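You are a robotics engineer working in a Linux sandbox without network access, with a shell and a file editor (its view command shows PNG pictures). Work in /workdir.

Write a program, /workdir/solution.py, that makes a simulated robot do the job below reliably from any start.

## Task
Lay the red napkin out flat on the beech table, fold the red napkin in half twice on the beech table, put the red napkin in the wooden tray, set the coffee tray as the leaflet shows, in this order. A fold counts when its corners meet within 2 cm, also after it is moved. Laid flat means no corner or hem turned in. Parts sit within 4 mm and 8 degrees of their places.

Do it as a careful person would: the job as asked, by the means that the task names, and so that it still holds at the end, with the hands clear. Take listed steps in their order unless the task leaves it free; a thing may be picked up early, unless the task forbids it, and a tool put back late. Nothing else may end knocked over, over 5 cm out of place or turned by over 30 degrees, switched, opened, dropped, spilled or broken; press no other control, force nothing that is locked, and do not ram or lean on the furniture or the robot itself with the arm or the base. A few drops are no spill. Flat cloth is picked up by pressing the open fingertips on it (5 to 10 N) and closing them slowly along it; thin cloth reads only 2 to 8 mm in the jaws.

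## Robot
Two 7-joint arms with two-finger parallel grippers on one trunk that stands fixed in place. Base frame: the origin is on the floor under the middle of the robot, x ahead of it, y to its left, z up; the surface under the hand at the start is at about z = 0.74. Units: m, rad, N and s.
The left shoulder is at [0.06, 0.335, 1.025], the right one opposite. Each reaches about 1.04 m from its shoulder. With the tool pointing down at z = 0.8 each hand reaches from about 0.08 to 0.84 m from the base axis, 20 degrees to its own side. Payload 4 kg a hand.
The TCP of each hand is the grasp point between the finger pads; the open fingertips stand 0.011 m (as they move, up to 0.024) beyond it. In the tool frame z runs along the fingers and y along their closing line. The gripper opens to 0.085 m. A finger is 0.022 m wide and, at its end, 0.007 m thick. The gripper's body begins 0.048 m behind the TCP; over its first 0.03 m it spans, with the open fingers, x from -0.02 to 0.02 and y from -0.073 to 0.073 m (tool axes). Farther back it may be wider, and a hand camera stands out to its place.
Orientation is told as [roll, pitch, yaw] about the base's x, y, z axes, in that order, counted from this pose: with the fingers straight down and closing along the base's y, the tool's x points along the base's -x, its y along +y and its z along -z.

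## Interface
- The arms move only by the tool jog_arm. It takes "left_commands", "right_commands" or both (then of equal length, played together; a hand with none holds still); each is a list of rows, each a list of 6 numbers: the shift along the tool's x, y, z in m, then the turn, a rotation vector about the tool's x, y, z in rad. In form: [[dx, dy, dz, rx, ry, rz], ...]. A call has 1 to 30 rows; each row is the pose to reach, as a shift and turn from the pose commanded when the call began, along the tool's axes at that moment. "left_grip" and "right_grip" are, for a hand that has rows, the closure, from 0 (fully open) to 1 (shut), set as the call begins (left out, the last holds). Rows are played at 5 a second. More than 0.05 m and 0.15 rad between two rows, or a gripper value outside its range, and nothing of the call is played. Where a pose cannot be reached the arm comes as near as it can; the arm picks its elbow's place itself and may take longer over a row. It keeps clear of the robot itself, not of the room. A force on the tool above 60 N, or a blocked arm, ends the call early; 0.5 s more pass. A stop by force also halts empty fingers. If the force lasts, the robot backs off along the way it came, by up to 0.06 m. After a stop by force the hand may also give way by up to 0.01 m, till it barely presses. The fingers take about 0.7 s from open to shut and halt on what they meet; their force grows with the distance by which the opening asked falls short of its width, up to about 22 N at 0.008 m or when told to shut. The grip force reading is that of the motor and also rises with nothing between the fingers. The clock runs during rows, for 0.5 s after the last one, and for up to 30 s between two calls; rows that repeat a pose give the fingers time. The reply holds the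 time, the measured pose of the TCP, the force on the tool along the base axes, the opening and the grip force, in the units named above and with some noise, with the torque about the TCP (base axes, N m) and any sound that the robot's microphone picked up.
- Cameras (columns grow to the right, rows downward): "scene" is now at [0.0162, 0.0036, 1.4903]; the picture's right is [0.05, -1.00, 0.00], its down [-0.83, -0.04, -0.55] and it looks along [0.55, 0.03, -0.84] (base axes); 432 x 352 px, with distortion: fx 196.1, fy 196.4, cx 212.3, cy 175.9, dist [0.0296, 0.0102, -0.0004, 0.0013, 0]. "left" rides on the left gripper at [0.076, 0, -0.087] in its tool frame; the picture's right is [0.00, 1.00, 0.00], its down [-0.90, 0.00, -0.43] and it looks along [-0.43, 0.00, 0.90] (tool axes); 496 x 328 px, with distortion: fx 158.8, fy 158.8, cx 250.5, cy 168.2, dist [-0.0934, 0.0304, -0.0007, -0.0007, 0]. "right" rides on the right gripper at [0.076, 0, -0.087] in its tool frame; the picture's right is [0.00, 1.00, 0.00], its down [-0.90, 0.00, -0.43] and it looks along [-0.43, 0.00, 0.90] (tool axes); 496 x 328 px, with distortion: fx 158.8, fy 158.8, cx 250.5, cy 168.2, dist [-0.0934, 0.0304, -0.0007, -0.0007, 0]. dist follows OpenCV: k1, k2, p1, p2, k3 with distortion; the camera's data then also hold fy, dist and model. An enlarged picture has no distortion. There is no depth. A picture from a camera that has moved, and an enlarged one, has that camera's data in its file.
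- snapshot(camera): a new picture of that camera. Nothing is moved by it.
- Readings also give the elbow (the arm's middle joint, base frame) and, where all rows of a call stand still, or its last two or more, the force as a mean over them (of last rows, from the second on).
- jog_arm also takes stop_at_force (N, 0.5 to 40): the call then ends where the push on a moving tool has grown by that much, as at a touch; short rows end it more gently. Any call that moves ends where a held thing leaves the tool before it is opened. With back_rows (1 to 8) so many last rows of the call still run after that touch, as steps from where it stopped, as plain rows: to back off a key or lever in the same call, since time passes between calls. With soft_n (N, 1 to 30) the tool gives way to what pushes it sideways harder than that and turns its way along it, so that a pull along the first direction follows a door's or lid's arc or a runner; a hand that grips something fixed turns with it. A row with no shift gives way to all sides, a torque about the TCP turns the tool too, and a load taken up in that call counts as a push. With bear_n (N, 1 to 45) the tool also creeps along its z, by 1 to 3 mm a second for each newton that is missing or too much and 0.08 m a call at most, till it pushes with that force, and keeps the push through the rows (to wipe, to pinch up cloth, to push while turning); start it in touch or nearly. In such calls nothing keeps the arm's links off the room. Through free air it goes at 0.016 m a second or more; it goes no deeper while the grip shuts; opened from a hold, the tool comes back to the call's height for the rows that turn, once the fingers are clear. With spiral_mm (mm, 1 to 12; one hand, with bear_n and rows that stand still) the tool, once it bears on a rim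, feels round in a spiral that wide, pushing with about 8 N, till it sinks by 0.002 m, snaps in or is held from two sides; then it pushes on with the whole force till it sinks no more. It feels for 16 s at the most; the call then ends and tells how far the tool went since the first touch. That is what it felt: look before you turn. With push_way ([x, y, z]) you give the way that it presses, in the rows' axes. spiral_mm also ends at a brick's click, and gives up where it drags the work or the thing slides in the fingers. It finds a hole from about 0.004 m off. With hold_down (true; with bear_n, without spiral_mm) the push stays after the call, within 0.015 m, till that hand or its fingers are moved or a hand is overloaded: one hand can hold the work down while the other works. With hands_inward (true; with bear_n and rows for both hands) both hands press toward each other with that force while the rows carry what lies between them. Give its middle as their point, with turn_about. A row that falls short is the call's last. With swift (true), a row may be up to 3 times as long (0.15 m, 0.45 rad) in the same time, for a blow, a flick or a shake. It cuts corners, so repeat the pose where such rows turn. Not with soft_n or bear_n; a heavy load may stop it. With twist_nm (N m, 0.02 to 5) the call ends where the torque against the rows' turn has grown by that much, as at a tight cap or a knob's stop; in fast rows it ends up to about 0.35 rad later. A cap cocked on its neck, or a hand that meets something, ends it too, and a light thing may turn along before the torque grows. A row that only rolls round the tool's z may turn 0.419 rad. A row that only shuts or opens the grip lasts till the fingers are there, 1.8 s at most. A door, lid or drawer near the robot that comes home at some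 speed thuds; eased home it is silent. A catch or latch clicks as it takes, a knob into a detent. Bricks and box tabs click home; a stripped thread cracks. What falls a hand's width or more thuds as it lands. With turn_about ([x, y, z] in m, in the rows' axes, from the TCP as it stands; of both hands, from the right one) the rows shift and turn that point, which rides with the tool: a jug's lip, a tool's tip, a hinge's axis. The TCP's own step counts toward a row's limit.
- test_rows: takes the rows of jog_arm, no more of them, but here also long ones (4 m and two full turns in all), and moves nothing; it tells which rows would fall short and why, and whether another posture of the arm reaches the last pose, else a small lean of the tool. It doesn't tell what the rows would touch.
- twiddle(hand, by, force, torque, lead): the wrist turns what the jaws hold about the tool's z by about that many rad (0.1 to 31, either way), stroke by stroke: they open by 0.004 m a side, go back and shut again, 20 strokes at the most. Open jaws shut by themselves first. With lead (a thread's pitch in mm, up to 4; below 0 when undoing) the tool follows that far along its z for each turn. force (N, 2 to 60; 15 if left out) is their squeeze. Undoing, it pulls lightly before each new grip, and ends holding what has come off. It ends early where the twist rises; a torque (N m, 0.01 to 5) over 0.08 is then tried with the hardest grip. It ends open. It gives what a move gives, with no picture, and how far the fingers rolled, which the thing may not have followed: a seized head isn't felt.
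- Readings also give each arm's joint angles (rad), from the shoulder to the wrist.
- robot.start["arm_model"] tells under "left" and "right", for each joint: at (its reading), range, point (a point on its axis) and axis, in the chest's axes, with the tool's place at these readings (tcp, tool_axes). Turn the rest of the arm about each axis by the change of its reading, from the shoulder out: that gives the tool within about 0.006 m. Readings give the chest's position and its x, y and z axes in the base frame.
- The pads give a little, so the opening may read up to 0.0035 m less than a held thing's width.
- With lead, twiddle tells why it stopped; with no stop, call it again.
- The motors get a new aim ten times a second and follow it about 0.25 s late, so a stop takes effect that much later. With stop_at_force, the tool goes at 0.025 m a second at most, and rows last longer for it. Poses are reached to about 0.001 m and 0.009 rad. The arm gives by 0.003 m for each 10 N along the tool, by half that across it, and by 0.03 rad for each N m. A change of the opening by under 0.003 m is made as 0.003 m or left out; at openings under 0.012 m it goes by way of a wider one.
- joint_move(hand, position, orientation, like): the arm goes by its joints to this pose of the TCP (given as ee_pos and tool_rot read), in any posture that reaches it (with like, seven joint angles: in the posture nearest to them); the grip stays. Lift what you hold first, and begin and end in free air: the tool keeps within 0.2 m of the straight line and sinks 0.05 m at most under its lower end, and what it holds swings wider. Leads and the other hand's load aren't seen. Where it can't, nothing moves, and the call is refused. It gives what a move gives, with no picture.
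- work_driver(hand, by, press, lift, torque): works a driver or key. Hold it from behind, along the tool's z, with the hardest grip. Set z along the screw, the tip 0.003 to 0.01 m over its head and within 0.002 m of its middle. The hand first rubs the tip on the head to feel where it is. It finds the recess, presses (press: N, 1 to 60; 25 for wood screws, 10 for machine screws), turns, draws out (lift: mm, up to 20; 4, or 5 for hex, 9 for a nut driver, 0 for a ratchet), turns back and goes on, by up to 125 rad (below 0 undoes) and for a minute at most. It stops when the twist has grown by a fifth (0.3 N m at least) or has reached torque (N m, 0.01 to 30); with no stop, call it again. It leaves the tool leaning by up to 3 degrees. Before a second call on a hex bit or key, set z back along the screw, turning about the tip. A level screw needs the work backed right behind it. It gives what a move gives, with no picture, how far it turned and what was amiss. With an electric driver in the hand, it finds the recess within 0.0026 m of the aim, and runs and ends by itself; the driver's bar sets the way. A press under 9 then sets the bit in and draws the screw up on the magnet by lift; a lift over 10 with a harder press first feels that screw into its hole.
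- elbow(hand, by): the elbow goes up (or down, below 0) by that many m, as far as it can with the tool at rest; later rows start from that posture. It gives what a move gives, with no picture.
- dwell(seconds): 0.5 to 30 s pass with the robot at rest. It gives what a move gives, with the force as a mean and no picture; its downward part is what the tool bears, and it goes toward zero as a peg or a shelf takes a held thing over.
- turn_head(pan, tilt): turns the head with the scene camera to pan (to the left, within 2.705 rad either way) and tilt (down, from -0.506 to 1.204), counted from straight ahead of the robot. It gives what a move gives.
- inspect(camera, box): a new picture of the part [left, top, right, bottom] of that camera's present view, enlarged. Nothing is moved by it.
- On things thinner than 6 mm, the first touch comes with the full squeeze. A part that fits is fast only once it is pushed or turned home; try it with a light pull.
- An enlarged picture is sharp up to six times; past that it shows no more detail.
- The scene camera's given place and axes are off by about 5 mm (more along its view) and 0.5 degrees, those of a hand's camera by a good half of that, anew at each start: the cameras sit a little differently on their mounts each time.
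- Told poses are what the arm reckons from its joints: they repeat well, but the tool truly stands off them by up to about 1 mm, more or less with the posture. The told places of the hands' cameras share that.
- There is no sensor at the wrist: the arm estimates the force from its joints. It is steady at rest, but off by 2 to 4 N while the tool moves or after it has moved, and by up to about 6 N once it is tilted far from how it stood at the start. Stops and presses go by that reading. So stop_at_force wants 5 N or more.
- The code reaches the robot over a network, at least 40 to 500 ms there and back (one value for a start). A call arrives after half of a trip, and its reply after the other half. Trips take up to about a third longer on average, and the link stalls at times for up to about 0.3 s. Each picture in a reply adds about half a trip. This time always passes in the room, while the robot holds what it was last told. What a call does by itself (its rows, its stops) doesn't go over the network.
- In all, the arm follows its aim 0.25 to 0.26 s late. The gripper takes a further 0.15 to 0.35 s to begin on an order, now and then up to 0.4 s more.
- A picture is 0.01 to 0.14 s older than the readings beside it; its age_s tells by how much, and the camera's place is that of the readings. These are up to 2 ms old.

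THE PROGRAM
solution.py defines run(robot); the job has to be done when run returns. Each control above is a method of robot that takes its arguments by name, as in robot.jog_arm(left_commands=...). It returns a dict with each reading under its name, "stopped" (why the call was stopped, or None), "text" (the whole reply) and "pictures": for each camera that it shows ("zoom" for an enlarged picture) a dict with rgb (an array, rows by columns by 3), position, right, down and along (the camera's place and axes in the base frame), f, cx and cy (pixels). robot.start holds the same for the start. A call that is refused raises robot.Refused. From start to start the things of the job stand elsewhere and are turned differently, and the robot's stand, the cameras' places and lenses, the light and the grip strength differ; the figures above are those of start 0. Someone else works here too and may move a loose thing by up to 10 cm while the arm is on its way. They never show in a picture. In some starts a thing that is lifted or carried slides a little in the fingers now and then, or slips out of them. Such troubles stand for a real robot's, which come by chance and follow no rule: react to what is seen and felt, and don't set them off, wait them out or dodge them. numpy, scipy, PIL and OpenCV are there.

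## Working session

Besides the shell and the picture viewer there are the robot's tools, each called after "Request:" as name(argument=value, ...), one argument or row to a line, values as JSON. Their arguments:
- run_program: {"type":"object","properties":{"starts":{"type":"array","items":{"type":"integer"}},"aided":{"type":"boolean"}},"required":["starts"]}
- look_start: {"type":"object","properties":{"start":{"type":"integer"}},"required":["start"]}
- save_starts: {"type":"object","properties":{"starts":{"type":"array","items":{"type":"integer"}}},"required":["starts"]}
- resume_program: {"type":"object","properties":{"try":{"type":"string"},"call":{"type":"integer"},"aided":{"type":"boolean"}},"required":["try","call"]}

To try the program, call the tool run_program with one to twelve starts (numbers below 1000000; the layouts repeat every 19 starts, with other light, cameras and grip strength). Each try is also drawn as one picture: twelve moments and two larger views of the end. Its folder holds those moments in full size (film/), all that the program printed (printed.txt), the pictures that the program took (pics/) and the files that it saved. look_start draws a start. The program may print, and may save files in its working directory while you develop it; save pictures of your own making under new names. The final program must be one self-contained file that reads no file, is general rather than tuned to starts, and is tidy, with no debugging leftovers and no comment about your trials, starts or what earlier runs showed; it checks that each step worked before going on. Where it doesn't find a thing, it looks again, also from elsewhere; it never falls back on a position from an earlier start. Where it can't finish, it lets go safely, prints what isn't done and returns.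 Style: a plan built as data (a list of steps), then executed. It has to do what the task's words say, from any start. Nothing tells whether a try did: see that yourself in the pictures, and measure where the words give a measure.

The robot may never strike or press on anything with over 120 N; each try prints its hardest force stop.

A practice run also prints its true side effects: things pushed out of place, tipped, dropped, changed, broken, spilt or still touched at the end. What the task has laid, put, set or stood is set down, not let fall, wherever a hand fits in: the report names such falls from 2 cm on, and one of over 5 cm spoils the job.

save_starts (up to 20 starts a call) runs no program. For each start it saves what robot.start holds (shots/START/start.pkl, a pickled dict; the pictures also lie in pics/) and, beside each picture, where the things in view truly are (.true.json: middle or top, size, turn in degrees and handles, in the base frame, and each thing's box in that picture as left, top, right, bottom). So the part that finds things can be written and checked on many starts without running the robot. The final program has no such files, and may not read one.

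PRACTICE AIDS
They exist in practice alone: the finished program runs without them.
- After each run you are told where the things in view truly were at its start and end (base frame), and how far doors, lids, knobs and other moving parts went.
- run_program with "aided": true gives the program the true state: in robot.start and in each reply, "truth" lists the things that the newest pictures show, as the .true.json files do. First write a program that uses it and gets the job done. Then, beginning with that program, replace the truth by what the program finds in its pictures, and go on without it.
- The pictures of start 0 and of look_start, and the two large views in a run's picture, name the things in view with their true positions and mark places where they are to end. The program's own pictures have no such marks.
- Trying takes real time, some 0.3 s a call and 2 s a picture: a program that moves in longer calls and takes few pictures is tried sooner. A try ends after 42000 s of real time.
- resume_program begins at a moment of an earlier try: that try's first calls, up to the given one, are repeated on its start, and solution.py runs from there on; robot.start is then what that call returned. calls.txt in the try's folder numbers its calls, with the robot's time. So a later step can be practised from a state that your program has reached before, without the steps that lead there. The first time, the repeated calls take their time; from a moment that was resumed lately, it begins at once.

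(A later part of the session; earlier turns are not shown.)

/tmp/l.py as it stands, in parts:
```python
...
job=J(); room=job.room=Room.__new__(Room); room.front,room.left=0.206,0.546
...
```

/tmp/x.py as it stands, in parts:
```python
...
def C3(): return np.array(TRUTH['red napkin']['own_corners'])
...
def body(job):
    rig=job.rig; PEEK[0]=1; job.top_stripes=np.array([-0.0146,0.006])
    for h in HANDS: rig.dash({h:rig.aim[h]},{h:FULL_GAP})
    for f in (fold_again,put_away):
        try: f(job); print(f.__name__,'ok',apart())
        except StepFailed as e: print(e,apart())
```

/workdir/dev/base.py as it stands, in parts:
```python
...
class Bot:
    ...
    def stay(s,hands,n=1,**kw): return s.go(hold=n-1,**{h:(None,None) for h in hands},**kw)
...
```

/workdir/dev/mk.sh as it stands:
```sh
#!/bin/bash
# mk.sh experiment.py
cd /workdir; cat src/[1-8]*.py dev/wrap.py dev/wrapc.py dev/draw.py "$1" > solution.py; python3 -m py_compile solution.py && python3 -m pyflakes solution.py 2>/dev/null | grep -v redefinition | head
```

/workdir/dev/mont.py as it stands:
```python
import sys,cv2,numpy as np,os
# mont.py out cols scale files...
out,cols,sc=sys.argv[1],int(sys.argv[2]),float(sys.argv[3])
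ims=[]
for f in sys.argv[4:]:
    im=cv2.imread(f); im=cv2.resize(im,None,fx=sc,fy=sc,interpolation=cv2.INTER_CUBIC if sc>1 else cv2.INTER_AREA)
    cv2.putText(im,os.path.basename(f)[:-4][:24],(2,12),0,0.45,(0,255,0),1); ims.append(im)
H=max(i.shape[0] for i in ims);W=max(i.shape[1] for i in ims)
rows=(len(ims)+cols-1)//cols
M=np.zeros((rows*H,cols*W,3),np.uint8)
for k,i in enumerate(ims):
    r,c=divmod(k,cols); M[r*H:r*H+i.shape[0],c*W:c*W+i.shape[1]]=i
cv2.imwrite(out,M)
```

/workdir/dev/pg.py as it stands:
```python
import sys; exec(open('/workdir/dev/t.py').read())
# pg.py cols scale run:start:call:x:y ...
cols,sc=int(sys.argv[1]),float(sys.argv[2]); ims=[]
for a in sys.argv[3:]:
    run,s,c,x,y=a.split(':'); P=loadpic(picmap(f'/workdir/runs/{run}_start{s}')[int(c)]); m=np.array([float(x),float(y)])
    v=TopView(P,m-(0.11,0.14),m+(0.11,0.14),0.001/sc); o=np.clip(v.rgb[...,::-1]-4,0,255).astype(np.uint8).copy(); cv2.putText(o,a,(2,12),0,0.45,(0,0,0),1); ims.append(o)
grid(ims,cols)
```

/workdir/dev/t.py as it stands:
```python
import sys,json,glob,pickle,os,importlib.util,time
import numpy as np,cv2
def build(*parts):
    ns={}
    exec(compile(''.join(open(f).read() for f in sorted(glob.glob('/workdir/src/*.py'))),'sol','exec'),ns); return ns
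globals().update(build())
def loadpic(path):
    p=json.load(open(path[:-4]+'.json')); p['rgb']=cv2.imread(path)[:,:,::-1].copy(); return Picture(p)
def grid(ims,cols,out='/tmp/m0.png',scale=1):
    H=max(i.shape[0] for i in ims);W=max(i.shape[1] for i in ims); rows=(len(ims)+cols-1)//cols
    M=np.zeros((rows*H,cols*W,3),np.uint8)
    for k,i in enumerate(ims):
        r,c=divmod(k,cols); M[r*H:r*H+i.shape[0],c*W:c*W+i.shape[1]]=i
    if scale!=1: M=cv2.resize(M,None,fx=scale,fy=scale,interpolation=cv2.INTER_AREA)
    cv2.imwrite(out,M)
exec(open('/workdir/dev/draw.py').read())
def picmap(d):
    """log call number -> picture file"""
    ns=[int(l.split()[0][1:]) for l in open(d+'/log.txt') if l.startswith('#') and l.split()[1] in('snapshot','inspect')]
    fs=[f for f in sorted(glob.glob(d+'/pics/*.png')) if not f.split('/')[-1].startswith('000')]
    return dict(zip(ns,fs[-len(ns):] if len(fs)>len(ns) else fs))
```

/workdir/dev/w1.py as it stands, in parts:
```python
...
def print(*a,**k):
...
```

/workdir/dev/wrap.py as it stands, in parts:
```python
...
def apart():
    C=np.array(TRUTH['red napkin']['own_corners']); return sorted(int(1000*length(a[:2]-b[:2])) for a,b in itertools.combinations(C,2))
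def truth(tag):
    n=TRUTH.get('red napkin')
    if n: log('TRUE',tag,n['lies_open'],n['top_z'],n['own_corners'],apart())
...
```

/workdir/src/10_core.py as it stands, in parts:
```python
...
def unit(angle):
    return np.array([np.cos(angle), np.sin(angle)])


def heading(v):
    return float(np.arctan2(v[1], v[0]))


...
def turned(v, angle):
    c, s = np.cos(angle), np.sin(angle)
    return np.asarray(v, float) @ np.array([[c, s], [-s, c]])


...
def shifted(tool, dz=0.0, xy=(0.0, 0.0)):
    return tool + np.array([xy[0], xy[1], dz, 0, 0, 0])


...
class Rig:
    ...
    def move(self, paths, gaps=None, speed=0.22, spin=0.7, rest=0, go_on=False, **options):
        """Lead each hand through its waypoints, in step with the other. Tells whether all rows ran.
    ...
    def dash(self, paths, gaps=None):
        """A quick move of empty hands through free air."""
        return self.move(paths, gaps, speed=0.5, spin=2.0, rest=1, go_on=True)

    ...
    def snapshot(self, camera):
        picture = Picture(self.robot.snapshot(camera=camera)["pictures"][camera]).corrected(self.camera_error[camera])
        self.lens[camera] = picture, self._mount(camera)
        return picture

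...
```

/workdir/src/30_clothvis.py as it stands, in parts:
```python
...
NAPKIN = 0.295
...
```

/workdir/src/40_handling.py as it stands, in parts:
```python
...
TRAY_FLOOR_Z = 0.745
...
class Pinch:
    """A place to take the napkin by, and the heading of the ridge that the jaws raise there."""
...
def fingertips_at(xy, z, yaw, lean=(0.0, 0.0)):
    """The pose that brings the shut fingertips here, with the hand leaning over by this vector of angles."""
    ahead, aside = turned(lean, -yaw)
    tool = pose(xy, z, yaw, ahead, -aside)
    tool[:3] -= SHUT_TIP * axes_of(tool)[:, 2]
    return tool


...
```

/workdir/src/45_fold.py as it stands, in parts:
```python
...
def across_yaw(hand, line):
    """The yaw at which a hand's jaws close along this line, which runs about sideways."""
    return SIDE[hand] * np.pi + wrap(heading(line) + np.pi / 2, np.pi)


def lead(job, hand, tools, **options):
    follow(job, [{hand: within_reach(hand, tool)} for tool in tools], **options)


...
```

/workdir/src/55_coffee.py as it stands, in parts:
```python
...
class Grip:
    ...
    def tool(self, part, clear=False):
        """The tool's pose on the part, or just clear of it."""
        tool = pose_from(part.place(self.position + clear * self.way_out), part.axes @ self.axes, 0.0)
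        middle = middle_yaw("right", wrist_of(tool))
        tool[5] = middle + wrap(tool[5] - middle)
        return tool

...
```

View /tmp/m0.png

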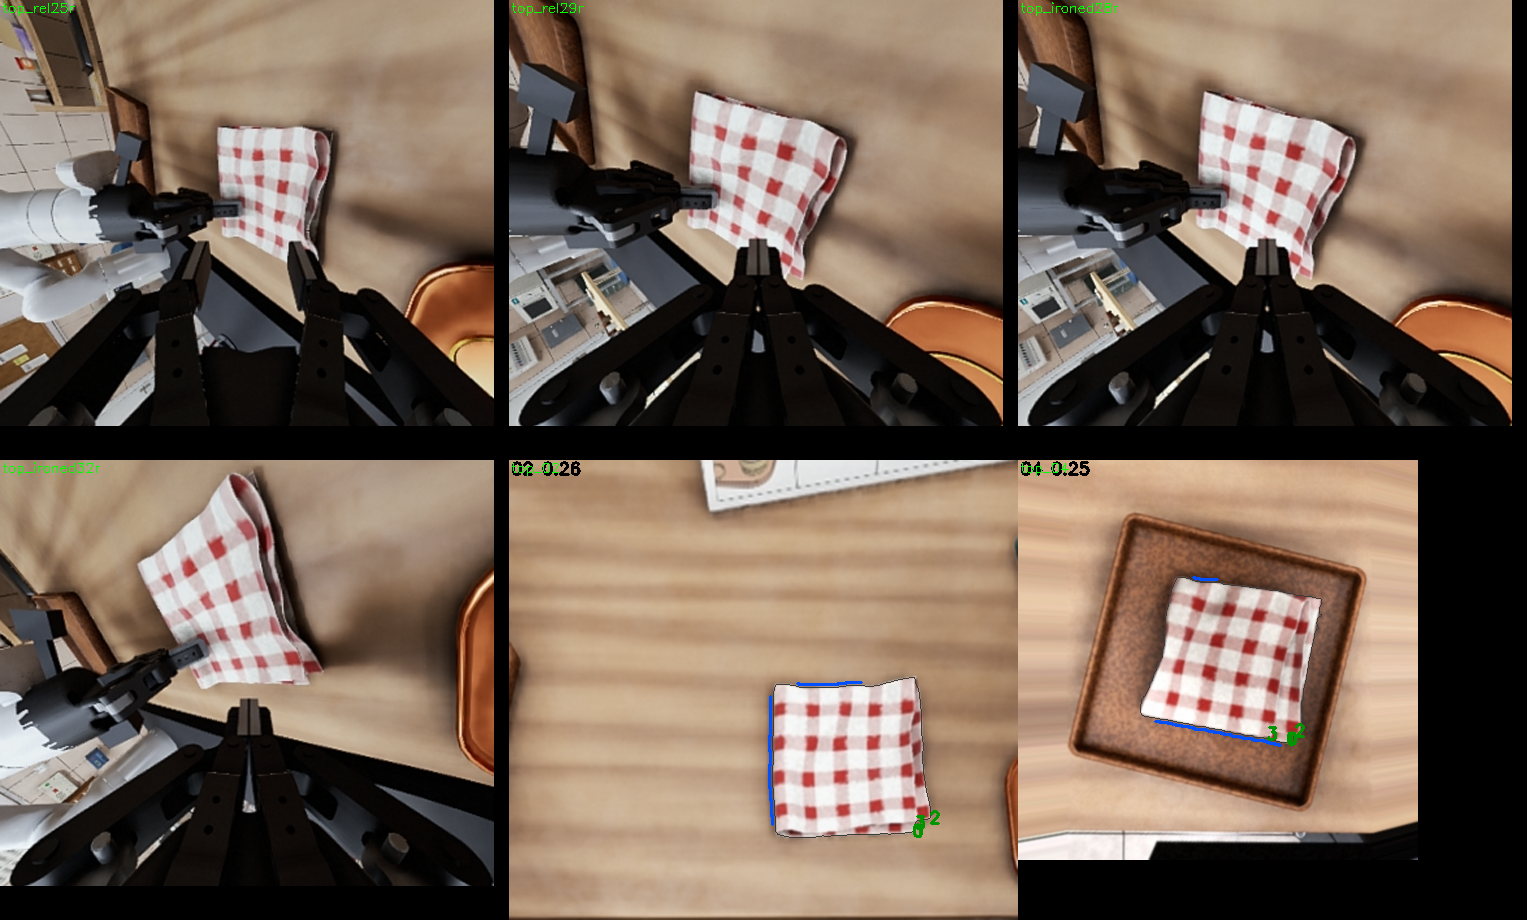

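```bash
cd /workdir; ls runs | awk -F_ '{print $1}' | uniq -c | tr '\n' ' '; echo; for n in 018 019 020 022 023 024 025 026 027 028 029 030 031 032; do for d in runs/${n}_*; do echo "== $d"; head -c 900 $d/printed.txt; echo; done; done 2>/dev/null | head -150
```

```text
      1 002       4 003      10 004      12 005       1 006      12 007       1 008       1 009       1 010       1 011       1 012       1 013       1 014      12 015      12 016       1 017       1 018       1 019       1 020       1 021       1 022       1 023       1 024       1 025       1 026       1 027       1 028       1 029       1 030       1 031       6 032      12 033       1 034       1 035       1 036 
== runs/018_start33
H1 [[289, 135, 18], [292, 122, 15], [289, 168, 2], [290, 167, 1]] gaps 5.0 30.0 46
H2 [[291, 134, 50], [297, 133, 38], [286, 106, 14], [299, 96, 10]] gaps 4.0 30.0 38
H3 [[305, 85, 21], [309, 100, 16], [295, 122, 1], [313, 110, 0]] gaps 4.0 30.0 38
H4 [[306, 78, 22], [310, 91, 17], [297, 115, 1], [314, 102, 0]] gaps 54.5 30.0 38
T1 [[303, 85, 20], [308, 98, 18], [293, 122, 2], [311, 109, 0]] gaps 6.9 30.0 38
T2 [[299, 86, 52], [304, 86, 41], [307, 49, 15], [325, 56, 21]] gaps 4.3 30.0 39
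T3 [[317, 458, 28], [323, 468, 26], [316, 495, 17], [329, 472, 6]] gaps 4.3 30.0 37
T4 [[316, 452, 25], [322, 462, 22], [316, 488, 6], [330, 472, 5]] gaps 54.5 30.0 35

== runs/019_start33
B [[325, -135, 8], [318, -138, 4], [283, 148, 2], [283, 147, 1]] gaps 2.3 20.1 288
C [[326, -25, 111], [307, -27, 108], [283, 148, 2], [283, 147, 1]] gaps 2.3 20.1 178
D [[325, 88, 48], [303, 92, 49], [283, 149, 2], [283, 147, 1]] gaps 2.3 20.1 74
E [[299, 115, 38], [292, 119, 45], [283, 149, 2], [283, 147, 1]] gaps 50.5 20.1 37
F [[297, 137, 10], [291, 149, 7], [283, 149, 2], [283, 147, 1]] gaps 50.5 20.1 18
G [[297, 137, 10], [291, 149, 7], [283, 149, 2], [283, 147, 1]] gaps 50.5 20.1 18

== runs/020_start33
I1 [[289, 149, 3], [288, 154, 2], [283, 149, 2], [283, 148, 1]] gaps 0.0 20.1 7
I2 [[289, 149, 3], [288, 154, 2], [283, 149, 2], [283, 148, 1]] gaps 0.0 20.1 7
I3 [[290, 149, 3], [288, 154, 2], [283, 149, 2], [283, 147, 1]] gaps 0.0 20.1 8
T1 [[284, 146, 4], [282, 154, 2], [279, 149, 2], [279, 147, 1]] gaps 7.9 20.1 8
T2 [[276, 129, 48], [284, 126, 24], [299, 92, 21], [308, 92, 17]] gaps 2.6 20.1 48
T3 [[317, 469, 7], [328, 486, 6], [314, 483, 6], [378, 471, 6]] gaps 2.6 20.1 65
T4 [[316, 467, 7], [328, 484, 6], [314, 481, 6], [377, 468, 6]] gaps 53.5 20.1 64

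== runs/022_start33
^^^^^^^^^^^^^^^^^^^^^^^^^^^^
  File "solution.py", line 2091, in iron
    rig.move({h:[fingertips_at(edge-0.062*line,z,yaw),fingertips_at(edge-0.014*line,z,yaw)]},speed=0.08,rest=1); peek(job,tag+'1',(h,))
                                                                                                                          ~~~^~~~
TypeError: unsupported operand type(s) for +: 'float' and 'str'


== runs/023_start33
fold2 [1, 10, 15, 16, 24, 25]
tray [2, 3, 12, 13, 15, 15]
end [2, 3, 11, 13, 14, 15]

== runs/024_start33
Aa [[283, 128, 8], [285, 138, 3], [283, 154, 2], [283, 153, 1]] gaps 0.0 20.1 25
Ab [[283, 128, 8], [285, 138, 3], [283, 154, 2], [283, 153, 1]] gaps 0.0 20.1 25
Ba [[284, 141, 6], [287, 148, 5], [285, 164, 3], [285, 162, 1]] gaps 0.0 20.1 23
Bb [[285, 140, 8], [287, 148, 3], [285, 164, 2], [286, 162, 1]] gaps 0.0 20.1 23
Ca [[285, 140, 8], [287, 148, 3], [285, 164, 2], [286, 162, 1]] gaps 0.0 20.1 23
Cb [[285, 140, 8], [287, 148, 3], [285, 164, 2], [286, 162, 1]] gaps 0.0 20.1 23

== runs/025_start33
B [[297, -140, 1], [301, -140, 1], [283, 148, 2], [283, 147, 1]] gaps 5.6 20.1 288
C [[308, -44, 84], [306, -41, 88], [283, 154, 2], [283, 153, 1]] gaps 3.6 20.1 199
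D [[292, 66, 34], [296, 67, 35], [283, 154, 2], [283, 153, 1]] gaps 3.6 20.1 88
E [[280, 85, 34], [281, 113, 33], [283, 154, 2], [283, 153, 1]] gaps 50.5 20.1 69
F [[279, 119, 10], [280, 128, 3], [283, 155, 2], [283, 153, 1]] gaps 50.5 20.1 36
G [[279, 119, 10], [280, 128, 3], [283, 155, 2], [283, 153, 1]] gaps 50.5 20.1 36
H [[281, 130, 7], [277, 131, 2], [283, 155, 2], [283, 153, 1]] gaps 0.0 20.1 25

== runs/026_start33
D [[293, 69, 30], [295, 71, 31], [283, 150, 2], [283, 149, 1]] gaps 3.6 85.1 81
W D0 0.0119..0.1239 = 0.1119 ptp 0.1288
W D1 0.0130..0.1498 = 0.1368 ptp 0.1477
W D2 0.0093..0.1473 = 0.1380 ptp 0.1512
D3 [[284, 54, 15], [289, 53, 22], [283, 150, 2], [283, 149, 1]] gaps 3.6 85.1 97
W E 0.0063..0.1557 = 0.1494 ptp 0.1637
G [[282, 43, 5], [280, 45, 20], [283, 150, 2], [283, 149, 1]] gaps 50.5 85.1 107
W G 0.0050..0.1540 = 0.1490 ptp 0.1635
H [[282, 43, 5], [280, 45, 20], [283, 150, 2], [283, 149, 1]] gaps 0.0 85.1 107
[0.14537726 0.15888274 0.14726112 0.15275198] 0.0069282218199584085

== runs/027_start33
D [[293, 69, 31], [295, 71, 32], [283, 150, 2], [283, 149, 1]] gaps 3.6 85.1 81
W D0 0.0063..0.1560 = 0.1497 ptp 0.1512
W D1 0.0093..0.1567 = 0.1474 ptp 0.1488
W D2 0.0203..0.1577 = 0.1373 ptp 0.1413
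D3 [[292, 101, 34], [295, 102, 35], [283, 151, 2], [283, 149, 1]] gaps 3.6 85.1 50
W E 0.0202..0.1610 = 0.1408 ptp 0.1420
E [[280, 118, 33], [281, 147, 34], [283, 151, 2], [283, 149, 1]] gaps 50.5 85.1 33
G [[279, 154, 9], [280, 163, 3], [282, 151, 2], [283, 149, 1]] gaps 50.5 85.1 14
W G 0.0201..0.1615 = 0.1414 ptp 0.1421
H [[279, 154, 9], [280, 163, 3], [282, 151, 2], [283, 149, 1]] gaps 0.0 85.1 14
[0.15023747 0.14954508 0.14721757 0.1473497 ] 0.008063840706386667

== runs/028_start33
[1, 2, 2, 8, 9, 10]
the napkin does not lie folded in the wooden tray
[6, 9, 13, 19, 27, 32]

== runs/029_start33
A [[278, 114, 38], [284, 113, 9], [290, 124, 1], [289, 117, 2]] gaps 3.3 85.1 15
B [[289, 285, 83], [292, 277, 54], [301, 273, 38], [299, 276, 45]] gaps 2.6 85.1 16
C [[391, 457, 50], [395, 449, 20], [395, 443, 5], [402, 446, 13]] gaps 3.3 85.1 15
D [[424, 468, 20], [417, 460, 6], [395, 447, 6], [406, 449, 10]] gaps 47.9 85.1 35
E [[424, 468, 20], [417, 460, 6], [395, 447, 6], [406, 449, 10]] gaps 47.9 85.1 35
F [[441, 471, 6], [419, 461, 6], [415, 453, 6], [420, 453, 6]] gaps 0.0 85.1 31

== runs/030_start33
A [[284, 112, 31], [300, 113, 12], [283, 114, 6], [285, 114, 1]] gaps 4.3 85.1 17
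C [[392, 452, 43], [399, 431, 26], [395, 452, 18], [395, 449, 12]] gaps 4.0 85.1 22
E [[419, 461, 24], [420, 444, 9], [417, 456, 8], [416, 455, 6]] gaps 47.9 85.1 17
F [[441, 464, 8], [426, 445, 6], [423, 457, 7], [423, 456, 6]] gaps 0.0 85.1 24
along [50. 31. 31. 31.]

== runs/031_start33
0 [[281, 150, 10], [283, 160, 5], [283, 152, 3], [283, 151, 1]] gaps 54.5 85.1 10
A [[280, 156, 11], [277, 160, 6], [279, 154, 3], [279, 153, 1]] gaps 7.9 85.1 7
travel 1.911159008984176 [0.34909798 0.43651892]
B [[332, 196, 5], [328, 198, 2], [334, 193, 2], [335, 193, 1]] gaps 4.3 85.1 8
C [[277, 359, 11], [273, 359, 7], [279, 356, 7], [282, 355, 6]] gaps 4.3 85.1 9
E [[277, 360, 11], [273, 360, 7], [278, 358, 7], [281, 356, 6]] gaps 48.5 85.1 8
F [[277, 360, 12], [273, 360, 7], [278, 358, 7], [281, 356, 6]] gaps 0.0 85.1 8

== runs/032_start100

== runs/032_start102

== runs/032_start105

== runs/032_start106

== runs/032_start95

== runs/032_start97
```

```bash
cd /workdir; sed -n '/^def body/,$p' runs/031_start33/solution.py; cut -c1-220 runs/031_start33/log.txt | head -60; ls runs/031_start33; sed -n '/^def scoop/,/^def [a-z_]*(/p' runs/031_start33/solution.py
```

```text
def body(job):
    rig=job.rig; h='left'; rig.aim[h][5]=3.12
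    tray=job.room.things['wooden tray']; tray.centre=np.array([0.375,0.388]); line=unit(np.pi/2-0.0)
    fwd=turned(line,-np.pi/2)
    tips=scoop2(job,np.array([0.4315,0.128]),fwd,heading(line),LEAN,FORCE); peek(job,'A',(h,))
    straight = heading(tray.centre - tips)
    travel = straight + np.clip(wrap(tray.yaw + np.pi / 4 - straight, np.pi / 2), -0.3, 0.3)
    end, yaw = tray.centre + 0.055 * unit(travel + 0.15), travel + np.pi / 4
    print('travel',travel,end)
    path = [fingertips_at(tips + 0.02 * (line+fwd), 0.78, heading(line) + 0.2)]
    path += [fingertips_at(end - back * unit(travel), z, yaw) for back, z in ((0.2, 0.79),)]
    lead_left(job, path, speed=0.1, spin=0.5, rest=1); peek(job,'B',(h,),True)
    path = [fingertips_at(end - back * unit(travel), z, yaw) for back, z in ((0.1, 0.79), (0.04, 0.775), (0.0, TRAY_FLOOR_Z + 0.011))]
    lead_left(job, path, speed=0.1, spin=0.5, rest=1); peek(job,'C',(h,))
    outward = unit(yaw - np.pi / 2)
    for gap in (0.016, 0.032, 0.048):
        rig.move({"left": shifted(rig.aim["left"], xy=0.008 * outward)}, {"left": gap}, speed=0.025, go_on=True)
    rig.move({"left": shifted(rig.aim["left"], 0.06)}, speed=0.12, go_on=True); peek(job,'E',(h,))
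    iron(job, end + SCOOP_DEPTH * outward, outward, yaw, TRAY_FLOOR_Z); peek(job,'F',(h,))
LEAN,FORCE=0.05,8
START 1798697981.1732662
#1 snapshot scene
#2 jog_ 5 {'swift': True,'left_grip': 0.36} t 195.9  L [.414,.128,.84] [.05,0,1.56] F[-1.0,1.0,-.0] gap 0.0545 q[-.1,.8,-1.0,1.9,.7,1.0,.4]
#3 snapshot left
TRUE 0 0.27 0.756 [[.281,.15,.75],[.283,.16,.745],[.283,.152,.743],[.283,.151,.741]] [1,2,2,8,9,10]
#4 jog_ 4 {} t 197.4  L [.414,.127,.766] [.05,0,1.57] F[0,-2.0,2.0] gap 0.0545 q[0,.9,-.8,1.9,.9,.8,.3]
#5 jog_ 5 {'bear_n': 8} t 198.9  L [.414,.127,.762] [.05,0,1.56] F[-1.0,0,9.0] gap 0.0551 q[0,.9,-.8,1.9,.9,.8,.3]
#6 jog_ 3 {'bear_n': 8,'left_grip': 0.58} t 200.1  L [.406,.126,.764] [.05,0,1.56] F[2.0,-2.0,8.0] gap 0.037 q[0,.9,-.8,2.0,.9,.8,.2]
#7 jog_ 3 {'bear_n': 8,'left_grip': 0.79} t 201.8  L [.398,.126,.766] [.04,.01,1.56] F[3.0,-2.0,10.0] gap 0.0185 q[0,.9,-.8,2.0,.9,.8,.2]
#8 jog_ 3 {'bear_n': 8,'left_grip': 1.0} t 203.4  L [.389,.126,.767] [.04,.01,1.56] F[4.0,-3.0,9.0] gap 0.0079 q[0,.8,-.8,2.0,.9,.7,.2]
#9 snapshot left
TRUE A 0.22 0.773 [[.28,.156,.751],[.277,.16,.746],[.279,.154,.743],[.279,.153,.741]] [1,2,3,5,6,7]
#10 jog_ 14 {} t 206.8  L [.413,.249,.811] [0,0,2.7] F[-1.0,-1.0,1.0] gap 0.0043 q[-.2,.6,-.6,2.1,.6,.6,-.4]
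#11 snapshot left
#12 inspect scene
TRUE B 0.21 0.82 [[.332,.196,.745],[.328,.198,.742],[.334,.193,.742],[.335,.193,.741]] [1,3,4,4,7,8]
#13 jog_ 13 {} t 210.2  L [.35,.437,.781] [0,0,2.69] F[0,-1.0,3.0] gap 0.0043 q[-.8,.6,-.5,2.3,.8,.4,.0]
#14 snapshot left
TRUE C 0.22 0.789 [[.277,.359,.751],[.273,.359,.747],[.279,.356,.747],[.282,.355,.746]] [3,3,4,6,6,9]
#15 jog_ 2 {'left_grip': 0.81} t 211.3  L [.353,.444,.781] [0,0,2.69] F[0,-2.0,-.0] gap 0.0165 q[-.8,.6,-.6,2.3,.7,.5,.1]
#16 jog_ 2 {'left_grip': 0.62} t 212.7  L [.357,.451,.781] [0,0,2.69] F[-1.0,-1.0,.0] gap 0.0323 q[-.8,.6,-.6,2.2,.7,.5,.1]
#17 jog_ 2 {'left_grip': 0.44} t 213.7  L [.36,.458,.781] [0,0,2.69] F[-1.0,-1.0,2.0] gap 0.0485 q[-.8,.6,-.6,2.2,.7,.5,.1]
#18 jog_ 3 {} t 214.8  L [.36,.458,.84] [0,0,2.69] F[-2.0,0,2.0] gap 0.0485 q[-1.0,.5,-.8,2.2,.6,.7,.3]
#19 snapshot left
TRUE E 0.26 0.763 [[.277,.36,.751],[.273,.36,.747],[.278,.358,.747],[.281,.356,.746]] [2,3,4,5,5,8]
#20 jog_ 2 {'swift': True,'left_grip': 1.0} t 215.9  L [.343,.422,.828] [0,0,2.69] F[0,1.0,1.0] gap 0.0 q[-.9,.5,-.7,2.3,.6,.6,.1]
#21 jog_ 8 {} t 218.0  L [.364,.465,.778] [0,0,2.69] F[-3.0,1.0,1.0] gap 0.0 q[-.8,.7,-.6,2.2,.8,.5,.1]
#22 jog_ 3 {} t 219.2  L [.364,.466,.858] [0,0,2.69] F[-1.0,0,.0] gap 0.0 q[-1.0,.5,-.8,2.1,.5,.7,.3]
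#23 snapshot left
TRUE F 0.26 0.759 [[.277,.36,.752],[.273,.36,.747],[.278,.358,.747],[.281,.356,.746]] [2,3,4,5,5,8]
END 1798698420.8583167
calls.txt
film
film.png
log.txt
pics
printed.txt
solution.py
top_0l.png
top_Al.png
top_Bl.png
top_Bs.png
top_Cl.png
top_El.png
top_Fl.png
def scoop(job, cloth, edge, outward):
    """Take all layers at this point of the left or right edge. Returns where the fingertips hold them, or None.

    One finger holds the layers down while the other, on the table, pushes them all up against it.
    """
    rig = job.rig
    pinch = Pinch(edge - (SCOOP_DEPTH - SCOOP_OPENING / 2) * outward, np.pi + wrap(heading(outward) + np.pi / 2, np.pi),
                  SCOOP_OPENING, 0.06 * outward)
    if approach(job, cloth, {"left": pinch}):
        rig.move({"left": pinch.tool("left", 0.007)}, speed=0.12)
        rig.stay(["left"], rows=4, bear_n=7)
        for gap in SCOOP_OPENING * np.array([2, 1, 0]) / 3:
            rig.move({"left": shifted(rig.aim["left"], xy=-SCOOP_OPENING / 6 * outward)}, {"left": gap}, speed=0.02, bear_n=7)
        if holding(job, ["left"]):
            job.misses = 0
            return pinch.spot - SCOOP_OPENING / 2 * outward
        let_go(job, {"left": SCOOP_OPENING}, {"left": SCOOP_OPENING / 2 * outward})
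    job.misses += 1
    return None


def lead_left(job, tools, **options):
def scoop2(job,edge,outward,yaw,lean,force,depth=0.046):
    rig=job.rig; op=depth+0.008
    pinch = Pinch(edge - (depth - op / 2) * outward, yaw, op, lean * outward)
    rig.dash({"left": pinch.tool("left", 0.08)},{'left':op}); peek(job,'0',('left',))
    rig.move({"left": pinch.tool("left", 0.005)}, speed=0.1)
    rig.stay(["left"], rows=5, bear_n=force)
    for gap in op * np.array([2, 1, 0]) / 3:
        rig.move({"left": shifted(rig.aim["left"], xy=-op / 6 * outward)}, {"left": gap}, speed=0.02, bear_n=force)
    return pinch.spot - op / 2 * outward
def body(job):
```

```bash
cd /workdir; sed -n '/^def put_away/,$p' old/src_033/45_fold.py; for s in 40 43; do echo == $s; awk '/fold the napkin in half again/{f=1} f' runs/033_start$s/log.txt | grep -E "TRUE|TAKE|NEAR|jog|PRINT" | head -24 | cut -c1-190; done
```

```text
def put_away(job):
    """Scoop the folded napkin up by the left end of its far crease, and tow it over the rim into the wooden tray."""
    rig, tray = job.rig, look_at_wooden_tray(job)
    for cloth in views_of(job, (NAPKIN / 2, NAPKIN / 2)):
        line = side_middles(cloth)[2]
        forward = turned(line, -np.pi / 2)
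        tips = scoop(job, cloth, cloth.edge_towards(cloth.frame()[0] - 0.024 * line, forward), forward, heading(line))
        if tips is not None:
            break
    straight = heading(tray.centre - tips)
    travel = straight + np.clip(wrap(tray.yaw + np.pi / 4 - straight, np.pi / 2), -0.3, 0.3)
    end, yaw = tray.centre + 0.055 * unit(travel + 0.15), travel + np.pi / 4
    path = [fingertips_at(tips + 0.02 * (line + forward), 0.78, heading(line) + 0.2)]
    path += [fingertips_at(end - back * unit(travel), z, yaw)
             for back, z in ((0.2, 0.79), (0.1, 0.79), (0.04, 0.775), (0.0, TRAY_FLOOR_Z + 0.011))]
    lead_left(job, path, speed=0.1, spin=0.5, rest=1)
    outward = unit(yaw - np.pi / 2)
    for gap in (0.016, 0.032, 0.048):
        rig.move({"left": shifted(rig.aim["left"], xy=0.008 * outward)}, {"left": gap}, speed=0.025, go_on=True)
    rig.move({"left": shifted(rig.aim["left"], 0.06)}, speed=0.12, go_on=True)
    iron(job, end + SCOOP_DEPTH * outward, outward, yaw, TRAY_FLOOR_Z)
    if not corners_meet(job, look_into_tray(job), end - 0.1 * outward + 0.024 * unit(yaw)):
        raise StepFailed("the napkin does not lie folded in the wooden tray")
== 40
PRINT 371 s,done: fold the napkin in half again
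#206 jog_ 2 {'swift': True} t 372.5  L [.386,.433,1.058] [0,0,1.57] F[0,1.0,.0] gap 0.0 q[-1.4,.6,-1.7,1.7,.6,1.5,1.2]
#208 jog_ 4 {'swift': True} t 374.3  L [.418,.401,1.03] [0,0,1.57] F[-1.0,1.0,1.0] gap 0.0 q[-1.2,.6,-1.6,1.7,.6,1.5,1.1]
TRUE 19 0.27 0.76 [[.307,.139,.745],[.309,.143,.741],[.313,.145,.744],[.313,.146,.742]] [1,4,4,5,8,9]
TAKE {'left': ('fold',[.449,.122],91,.054)}
#210 jog_ 7 {'swift': True,'left_grip': 0.36} t 376.6  L [.45,.123,.866] [.05,0,1.6] F[0,1.0,.0] gap 0.054 q[-.2,.8,-1.1,1.7,.8,1.1,.4]
NEAR True {'left': [-9.0,2.0]}
#212 jog_ 5 {} t 378.4  L [.44,.124,.766] [.05,.01,1.6] F[1.0,0,.0] gap 0.054 q[-.1,1.0,-.9,1.8,1.0,.9,.2]
#213 jog_ 5 {'bear_n': 8} t 380.0  L [.441,.125,.761] [.04,0,1.6] F[1.0,2.0,9.0] gap 0.0545 q[-.1,1.0,-.9,1.8,1.0,.9,.2]
#214 jog_ 3 {'bear_n': 8,'left_grip': 0.58} t 381.9  L [.433,.124,.764] [.05,0,1.6] F[1.0,1.0,8.0] gap 0.0364 q[-.1,1.0,-.9,1.9,1.0,.9,.2]
#215 jog_ 3 {'bear_n': 8,'left_grip': 0.79} t 383.6  L [.424,.123,.766] [.05,0,1.6] F[4.0,1.0,9.0] gap 0.0172 q[-.1,.9,-.9,1.9,1.0,.9,.2]
#216 jog_ 3 {'bear_n': 8,'left_grip': 1.0} t 384.8  L [.417,.123,.766] [.04,.01,1.6] F[4.0,0,7.0] gap 0.008 q[-.1,.9,-.9,1.9,1.0,.9,.2]
#217 jog_ 26 {} t 390.6  L [.353,.419,.778] [0,0,2.77] F[0,0,2.0] gap 0.0027 q[-.8,.6,-.6,2.3,.9,.5,-.2]
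#218 jog_ 2 {'left_grip': 0.81} t 392.2  L [.357,.427,.777] [0,0,2.77] F[0,0,1.0] gap 0.0159 q[-.8,.6,-.6,2.3,.9,.5,-.2]
#219 jog_ 2 {'left_grip': 0.62} t 393.7  L [.36,.434,.778] [0,0,2.77] F[1.0,0,-.0] gap 0.032 q[-.8,.7,-.6,2.3,.9,.5,-.2]
#220 jog_ 2 {'left_grip': 0.44} t 394.7  L [.363,.442,.778] [0,0,2.77] F[0,0,-.0] gap 0.048 q[-.8,.7,-.6,2.2,.9,.5,-.1]
#221 jog_ 3 {} t 395.9  L [.363,.44,.838] [0,0,2.77] F[0,2.0,-.0] gap 0.048 q[-1.0,.5,-.9,2.2,.7,.7,.0]
#222 jog_ 2 {'swift': True,'left_grip': 1.0} t 397.4  L [.351,.403,.827] [0,0,2.77] F[1.0,0,2.0] gap 0.0 q[-.9,.5,-.8,2.3,.7,.6,-.1]
#223 jog_ 8 {} t 399.5  L [.368,.448,.777] [0,0,2.77] F[-2.0,0,-.0] gap 0.0 q[-.8,.7,-.7,2.2,.9,.5,-.1]
#224 jog_ 3 {} t 400.7  L [.368,.448,.858] [0,0,2.77] F[-1.0,1.0,-1.0] gap 0.0 q[-1.0,.5,-.9,2.1,.6,.8,.1]
#225 jog_ 4 {'swift': True} t 402.7  L [.387,.431,1.06] [0,-.01,1.57] F[0,0,.0] gap 0.0 q[-1.4,.6,-1.7,1.7,.6,1.5,1.2]
TRUE 20 0.26 0.78 [[.287,.364,.749],[.282,.372,.746],[.282,.382,.747],[.287,.347,.747]] [9,10,17,18,25,35]
PRINT 403 s,could not put the napkin in the wooden tray: the napkin does not lie folded in the wooden tray
#228 jog_ 4 {'swift': True} t 404.7  L [.422,.399,1.03] [0,0,1.57] F[0,2.0,1.0] gap 0.0 q[-1.1,.6,-1.5,1.7,.6,1.4,1.1]
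== 43
PRINT 243 s,done: fold the napkin in half again
#132 jog_ 2 {'swift': True} t 244.5  L [.388,.388,1.061] [0,0,1.57] F[0,0,-1.0] gap 0.0 q[-1.2,.2,-1.2,1.7,.2,1.3,1.5]
#134 jog_ 4 {'swift': True} t 246.4  L [.42,.399,1.031] [0,0,1.57] F[0,0,-2.0] gap 0.0 q[-1.0,.3,-1.1,1.7,.3,1.3,1.4]
TRUE 11 0.27 0.76 [[.356,.112,.743],[.351,.096,.748],[.355,.103,.741],[.355,.099,.742]] [3,5,8,9,13,16]
TAKE {'left': ('fold',[.492,.085],89,.054)}
#136 jog_ 7 {'swift': True,'left_grip': 0.36} t 249.1  L [.493,.084,.866] [.05,0,1.55] F[0,0,-1.0] gap 0.0545 q[0,.8,-.8,1.5,.6,1.1,.6]
NEAR True {'left': [-10,-1.0]}
#138 jog_ 5 {} t 251.2  L [.483,.084,.766] [.05,0,1.55] F[1.0,0,-.0] gap 0.0545 q[.1,.9,-.7,1.6,.7,.9,.5]
#139 jog_ 5 {'bear_n': 8} t 252.8  L [.484,.084,.76] [.04,0,1.55] F[1.0,2.0,9.0] gap 0.0552 q[.1,1.0,-.7,1.6,.7,.9,.5]
#140 jog_ 3 {'bear_n': 8,'left_grip': 0.58} t 254.1  L [.475,.083,.763] [.05,0,1.56] F[0,1.0,13.0] gap 0.0376 q[.1,.9,-.7,1.7,.7,.9,.5]
#141 jog_ 3 {'bear_n': 8,'left_grip': 0.79} t 255.4  L [.467,.082,.765] [.05,0,1.55] F[0,0,10.0] gap 0.0176 q[.1,.9,-.7,1.7,.7,.9,.5]
#142 jog_ 3 {'bear_n': 8,'left_grip': 1.0} t 256.6  L [.459,.083,.766] [.04,0,1.55] F[2.0,1.0,8.0] gap 0.0072 q[.1,.9,-.7,1.7,.7,.8,.4]
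#143 jog_ 23 {} t 261.9  L [.375,.382,.776] [0,0,2.34] F[0,0,.0] gap 0.0036 q[-.5,.6,-.5,2.3,.7,.4,.3]
#144 jog_ 2 {'left_grip': 0.81} t 263.6  L [.381,.388,.776] [0,0,2.34] F[-1.0,2.0,-3.0] gap 0.0156 q[-.5,.6,-.5,2.2,.7,.4,.3]
#145 jog_ 2 {'left_grip': 0.62} t 264.7  L [.387,.394,.776] [0,0,2.34] F[-1.0,2.0,-1.0] gap 0.0324 q[-.6,.6,-.5,2.2,.7,.5,.3]
#146 jog_ 2 {'left_grip': 0.44} t 265.7  L [.393,.4,.776] [0,0,2.34] F[-2.0,0,.0] gap 0.0484 q[-.6,.6,-.5,2.2,.7,.5,.3]
#147 jog_ 3 {} t 267.0  L [.393,.399,.837] [0,0,2.34] F[0,-1.0,-2.0] gap 0.0484 q[-.7,.5,-.7,2.1,.5,.7,.5]
#148 jog_ 2 {'swift': True,'left_grip': 1.0} t 268.6  L [.368,.37,.828] [0,0,2.34] F[0,0,-1.0] gap 0.0 q[-.6,.5,-.6,2.2,.5,.6,.4]
#149 jog_ 8 {} t 270.8  L [.402,.404,.778] [0,0,2.34] F[0,-1.0,-.0] gap 0.0 q[-.6,.7,-.5,2.2,.7,.5,.3]
#150 jog_ 3 {} t 272.3  L [.403,.403,.858] [0,0,2.34] F[0,1.0,-1.0] gap 0.0 q[-.7,.5,-.7,2.1,.5,.7,.5]
#151 jog_ 4 {'swift': True} t 274.2  L [.386,.386,1.06] [0,0,1.58] F[0,1.0,-.0] gap 0.0 q[-1.2,.2,-1.2,1.7,.2,1.3,1.5]
TRUE 12 0.28 0.764 [[.294,.324,.746],[.308,.335,.749],[.302,.286,.747],[.303,.286,.749]] [1,17,38,39,49,49]
PRINT 274 s,could not put the napkin in the wooden tray: the napkin does not lie folded in the wooden tray
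#154 jog_ 4 {'swift': True} t 276.5  L [.421,.399,1.029] [0,0,1.57] F[0,0,-1.0] gap 0.0 q[-1.0,.4,-1.1,1.7,.3,1.3,1.4]
```

```bash
cd /workdir; sed -n '115,122p' runs/035_start33/calls.txt | cut -c1-150; cat > dev/x2.py <<'E'
def rel(job,tag,pic=True):
    rig=job.rig; P=rig.snapshot('left')
    if pic: cv2.imwrite('top_%s.png'%tag,cv2.resize(P.rgb[:,60:440,::-1],None,fx=1.1,fy=1.1,interpolation=cv2.INTER_CUBIC))
    C=C3(); truth(tag); print(tag,(1000*(C[1:,:2]-C[0,:2])).round().astype(int).tolist(),'z',(1000*(C[:,2]-.74)).round().astype(int).tolist(),'gap %.1f'%(1000*rig.gap('left')),'max',apart()[-1])
def scoop2(job,edge,outward,yaw,lean=0.05,force=8,depth=0.046,drag=0.0,steps=3):
    rig=job.rig; op=depth+0.008
    pinch = Pinch(edge - (depth - op / 2) * outward, yaw, op, lean * outward)
    rig.dash({"left": [pinch.tool("left", 0.16),pinch.tool("left", 0.06)]},{'left':op})
    rig.move({"left": pinch.tool("left", 0.005)}, speed=0.1)
    rig.stay(["left"], rows=5, bear_n=force)
    for gap in op * np.arange(steps)[::-1] / steps:
        rig.move({"left": shifted(rig.aim["left"], xy=-(op/2+drag) / steps * outward)}, {"left": gap}, speed=0.02*(1+2*drag/op), bear_n=force)
    return pinch.spot - (op / 2+drag) * outward
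def release(job,way,op=0.048):
    rig=job.rig
    for gap in op*np.array([1,2,3])/3:
        rig.move({"left": shifted(rig.aim["left"], xy=op/6 * way)}, {"left": gap}, speed=0.025, go_on=True)
    rig.move({"left": shifted(rig.aim["left"], 0.06)}, speed=0.12, go_on=True)
TRAY=np.array([0.375,0.388]); TYAW=np.radians(77)
def side_tow(job,**k):
    line=Y; tips=scoop2(job,np.array([0.357,-0.004]),line,np.pi,**k); rel(job,'A'); depth=k.get('depth',0.046)
    way=unit(TYAW+0.03); end,yaw=TRAY+(NAPKIN/4-depth+0.005)*way, across_yaw('left',way)
    lead(job,'left',[fingertips_at(tips+0.03*line,0.785,np.pi),fingertips_at(end-0.22*way,0.805,yaw)],speed=0.1,spin=0.5,rest=1); rel(job,'B')
    lead(job,'left',[fingertips_at(end-back*way,z,yaw) for back,z in ((0.1,0.805),(0.035,0.777),(0,TRAY_FLOOR_Z+0.011))],speed=0.1,spin=0.5,rest=1); rel(job,'C')
    release(job,way,depth); rel(job,'D')
def corner_tow(job,edge,outward,lead_by,**k):
    yaw0=heading(outward)+np.pi/2
    tips=scoop2(job,edge,outward,yaw0,**k); rel(job,'A'); depth=k.get('depth',0.046)
    travel=np.radians(108); turn=travel-np.pi/4; way=unit(travel); end,yaw=TRAY+lead_by*way,yaw0+turn
    lead(job,'left',[fingertips_at(tips+0.03*unit(0.8),0.78,yaw0),fingertips_at(end-0.24*way,0.795,yaw)],speed=0.1,spin=0.5,rest=1); rel(job,'B')
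    lead(job,'left',[fingertips_at(end-back*way,z,yaw) for back,z in ((0.1,0.795),(0.04,0.777),(0,TRAY_FLOOR_Z+0.011))],speed=0.1,spin=0.5,rest=1); rel(job,'C')
    release(job,turned(outward,turn),depth); rel(job,'D')
CC=np.array([0.431,-0.004])
E
cat > dev/ex.sh <<'E'
#!/bin/bash
# ex.sh base.py 'python statement(s)'
cd /workdir; (cat dev/x0.py $1; echo "def body(job):"; echo "    $2") > /tmp/x.py; dev/mk.sh /tmp/x.py
E
chmod +x dev/ex.sh; dev/ex.sh dev/x2.py 'side_tow(job)'; python3 dev/pg.py 1 1.5 035:33:33:0.36:-0.08 2>&1 | tail -2
```

```text
115 185.0 s snapshot
116 186.6 s jog_arm
117 192.4 s jog_arm
118 192.5 s inspect
119 193.6 s jog_arm
120 193.7 s snapshot
121 196.0 s jog_arm
122 196.1 s inspect
```

Request:
resume_program(
  try="035_start33",
  call=118,
  aided=true,
)

```text
start 33: the program ran to its end; ended at 216 s after 17 calls; force stops 0; side effects: guest basket was pushed out of place; picture: runs/037_start33/film.png
truly, at the start (base frame, m): red napkin middle [0.363, -0.114, 0.758], its own corners [[0.373, -0.104, 0.741], [0.487, -0.116, 0.742], [0.338, -0.164, 0.773], [0.219, -0.091, 0.741]], 27% lying open; beech table top [0.6, -0.07, 0.74], turned -90.0 degrees; wooden tray inside top [0.376, 0.291, 0.745], turned -103.0 degrees; copper coffee tray middle [0.303, -0.367, 0.745], turned -84.0 degrees; coffee saucer middle [0.543, -0.323, 0.754], turned -75.0 degrees; small water tumbler middle [0.443, -0.32, 0.78], turned -75.0 degrees; brass sweet dish middle [0.468, -0.398, 0.757], turned -75.0 degrees; lemon cologne bottle middle [0.502, -0.451, 0.784], turned -75.0 degrees; guest cup middle [0.618, -0.442, 0.772], turned -17.0 degrees; domed dish lid middle [0.498, -0.513, 0.767], turned -75.0 degrees; crockery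 tray middle [0.526, -0.402, 0.744], turned -75.0 degrees; coffee tray leaflet middle [0.737, -0.135, 0.873], turned -81.0 degrees; wooden tray middle [0.376, 0.291, 0.754], turned -103.0 degrees
truly, at the end (base frame, m): red napkin middle [0.365, 0.378, 0.75], its own corners [[0.279, 0.317, 0.747], [0.28, 0.333, 0.747], [0.283, 0.329, 0.749], [0.284, 0.344, 0.753]], 25% lying open; beech table top [0.6, -0.07, 0.74], turned -90.0 degrees; wooden tray inside top [0.375, 0.388, 0.745], turned -103.0 degrees; copper coffee tray middle [0.303, -0.367, 0.745], turned -84.0 degrees; coffee saucer middle [0.543, -0.323, 0.754], turned -75.0 degrees; small water tumbler middle [0.443, -0.32, 0.78], turned -75.0 degrees; brass sweet dish middle [0.468, -0.398, 0.757], turned -75.0 degrees; lemon cologne bottle middle [0.502, -0.451, 0.784], turned -75.0 degrees; guest cup middle [0.618, -0.442, 0.772], turned -17.0 degrees; domed dish lid middle [0.498, -0.513, 0.767], turned -75.0 degrees; wooden tray middle [0.375, 0.388, 0.754], turned -103.0 degrees; crockery tray middle [0.526, -0.402, 0.744], turned -75.0 degrees
A [[0, -1], [7, -7], [4, 5]] z [1, 3, 5, 14] gap 4.0 max 12
B [[-2, 8], [3, 1], [2, 15]] z [1, 2, 3, 6] gap 4.0 max 15
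C [[2, 16], [5, 13], [7, 28]] z [7, 7, 10, 15] gap 4.0 max 28
D [[1, 16], [4, 12], [5, 27]] z [7, 7, 9, 13] gap 45.9 max 27
```

```bash
cd /workdir; dev/ex.sh dev/x2.py 'corner_tow(job,CC,unit(np.pi/4),0.048,depth=0.056)'
```

```text
(no output)
```

Request:
resume_program(
  try="035_start33",
  call=118,
  aided=true,
)

```text
start 33: the program ran to its end; ended at 216 s after 17 calls; force stops 0; side effects: guest basket was pushed out of place; picture: runs/038_start33/film.png
truly, at the start (base frame, m): red napkin middle [0.363, -0.114, 0.758], its own corners [[0.373, -0.104, 0.741], [0.487, -0.116, 0.742], [0.338, -0.164, 0.773], [0.219, -0.091, 0.741]], 27% lying open; beech table top [0.6, -0.07, 0.74], turned -90.0 degrees; wooden tray inside top [0.376, 0.291, 0.745], turned -103.0 degrees; copper coffee tray middle [0.303, -0.367, 0.745], turned -84.0 degrees; coffee saucer middle [0.543, -0.323, 0.754], turned -75.0 degrees; small water tumbler middle [0.443, -0.32, 0.78], turned -75.0 degrees; brass sweet dish middle [0.468, -0.398, 0.757], turned -75.0 degrees; lemon cologne bottle middle [0.502, -0.451, 0.784], turned -75.0 degrees; guest cup middle [0.618, -0.442, 0.772], turned -17.0 degrees; domed dish lid middle [0.498, -0.513, 0.767], turned -75.0 degrees; crockery tray middle [0.526, -0.402, 0.744], turned -75.0 degrees; coffee tray leaflet middle [0.737, -0.135, 0.873], turned -81.0 degrees; wooden tray middle [0.376, 0.291, 0.754], turned -103.0 degrees
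truly, at the end (base frame, m): red napkin middle [0.394, 0.383, 0.749], its own corners [[0.431, 0.292, 0.748], [0.432, 0.291, 0.75], [0.439, 0.296, 0.751], [0.427, 0.299, 0.757]], 26% lying open; beech table top [0.6, -0.07, 0.74], turned -90.0 degrees; wooden tray inside top [0.375, 0.388, 0.745], turned -103.0 degrees; copper coffee tray middle [0.303, -0.367, 0.745], turned -84.0 degrees; coffee saucer middle [0.543, -0.323, 0.754], turned -75.0 degrees; small water tumbler middle [0.443, -0.32, 0.78], turned -75.0 degrees; brass sweet dish middle [0.468, -0.398, 0.757], turned -75.0 degrees; lemon cologne bottle middle [0.502, -0.451, 0.784], turned -75.0 degrees; guest cup middle [0.618, -0.442, 0.772], turned -17.0 degrees; domed dish lid middle [0.498, -0.513, 0.767], turned -75.0 degrees; wooden tray middle [0.375, 0.388, 0.754], turned -103.0 degrees; crockery tray middle [0.526, -0.402, 0.744], turned -75.0 degrees
A [[-1, -1], [7, -7], [2, 3]] z [1, 3, 4, 12] gap 4.0 max 11
B [[1, -1], [10, 2], [-1, 5]] z [1, 3, 4, 11] gap 2.6 max 11
C [[1, -1], [8, 4], [-4, 6]] z [8, 10, 11, 17] gap 3.3 max 12
D [[1, -1], [8, 4], [-4, 7]] z [8, 10, 11, 17] gap 56.1 max 12
```

```bash
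cd /workdir; python3 dev/mont.py /tmp/m0.png 4 1.0 runs/037_start33/top_?.png runs/038_start33/top_?.png
```

```text
(no output)
```

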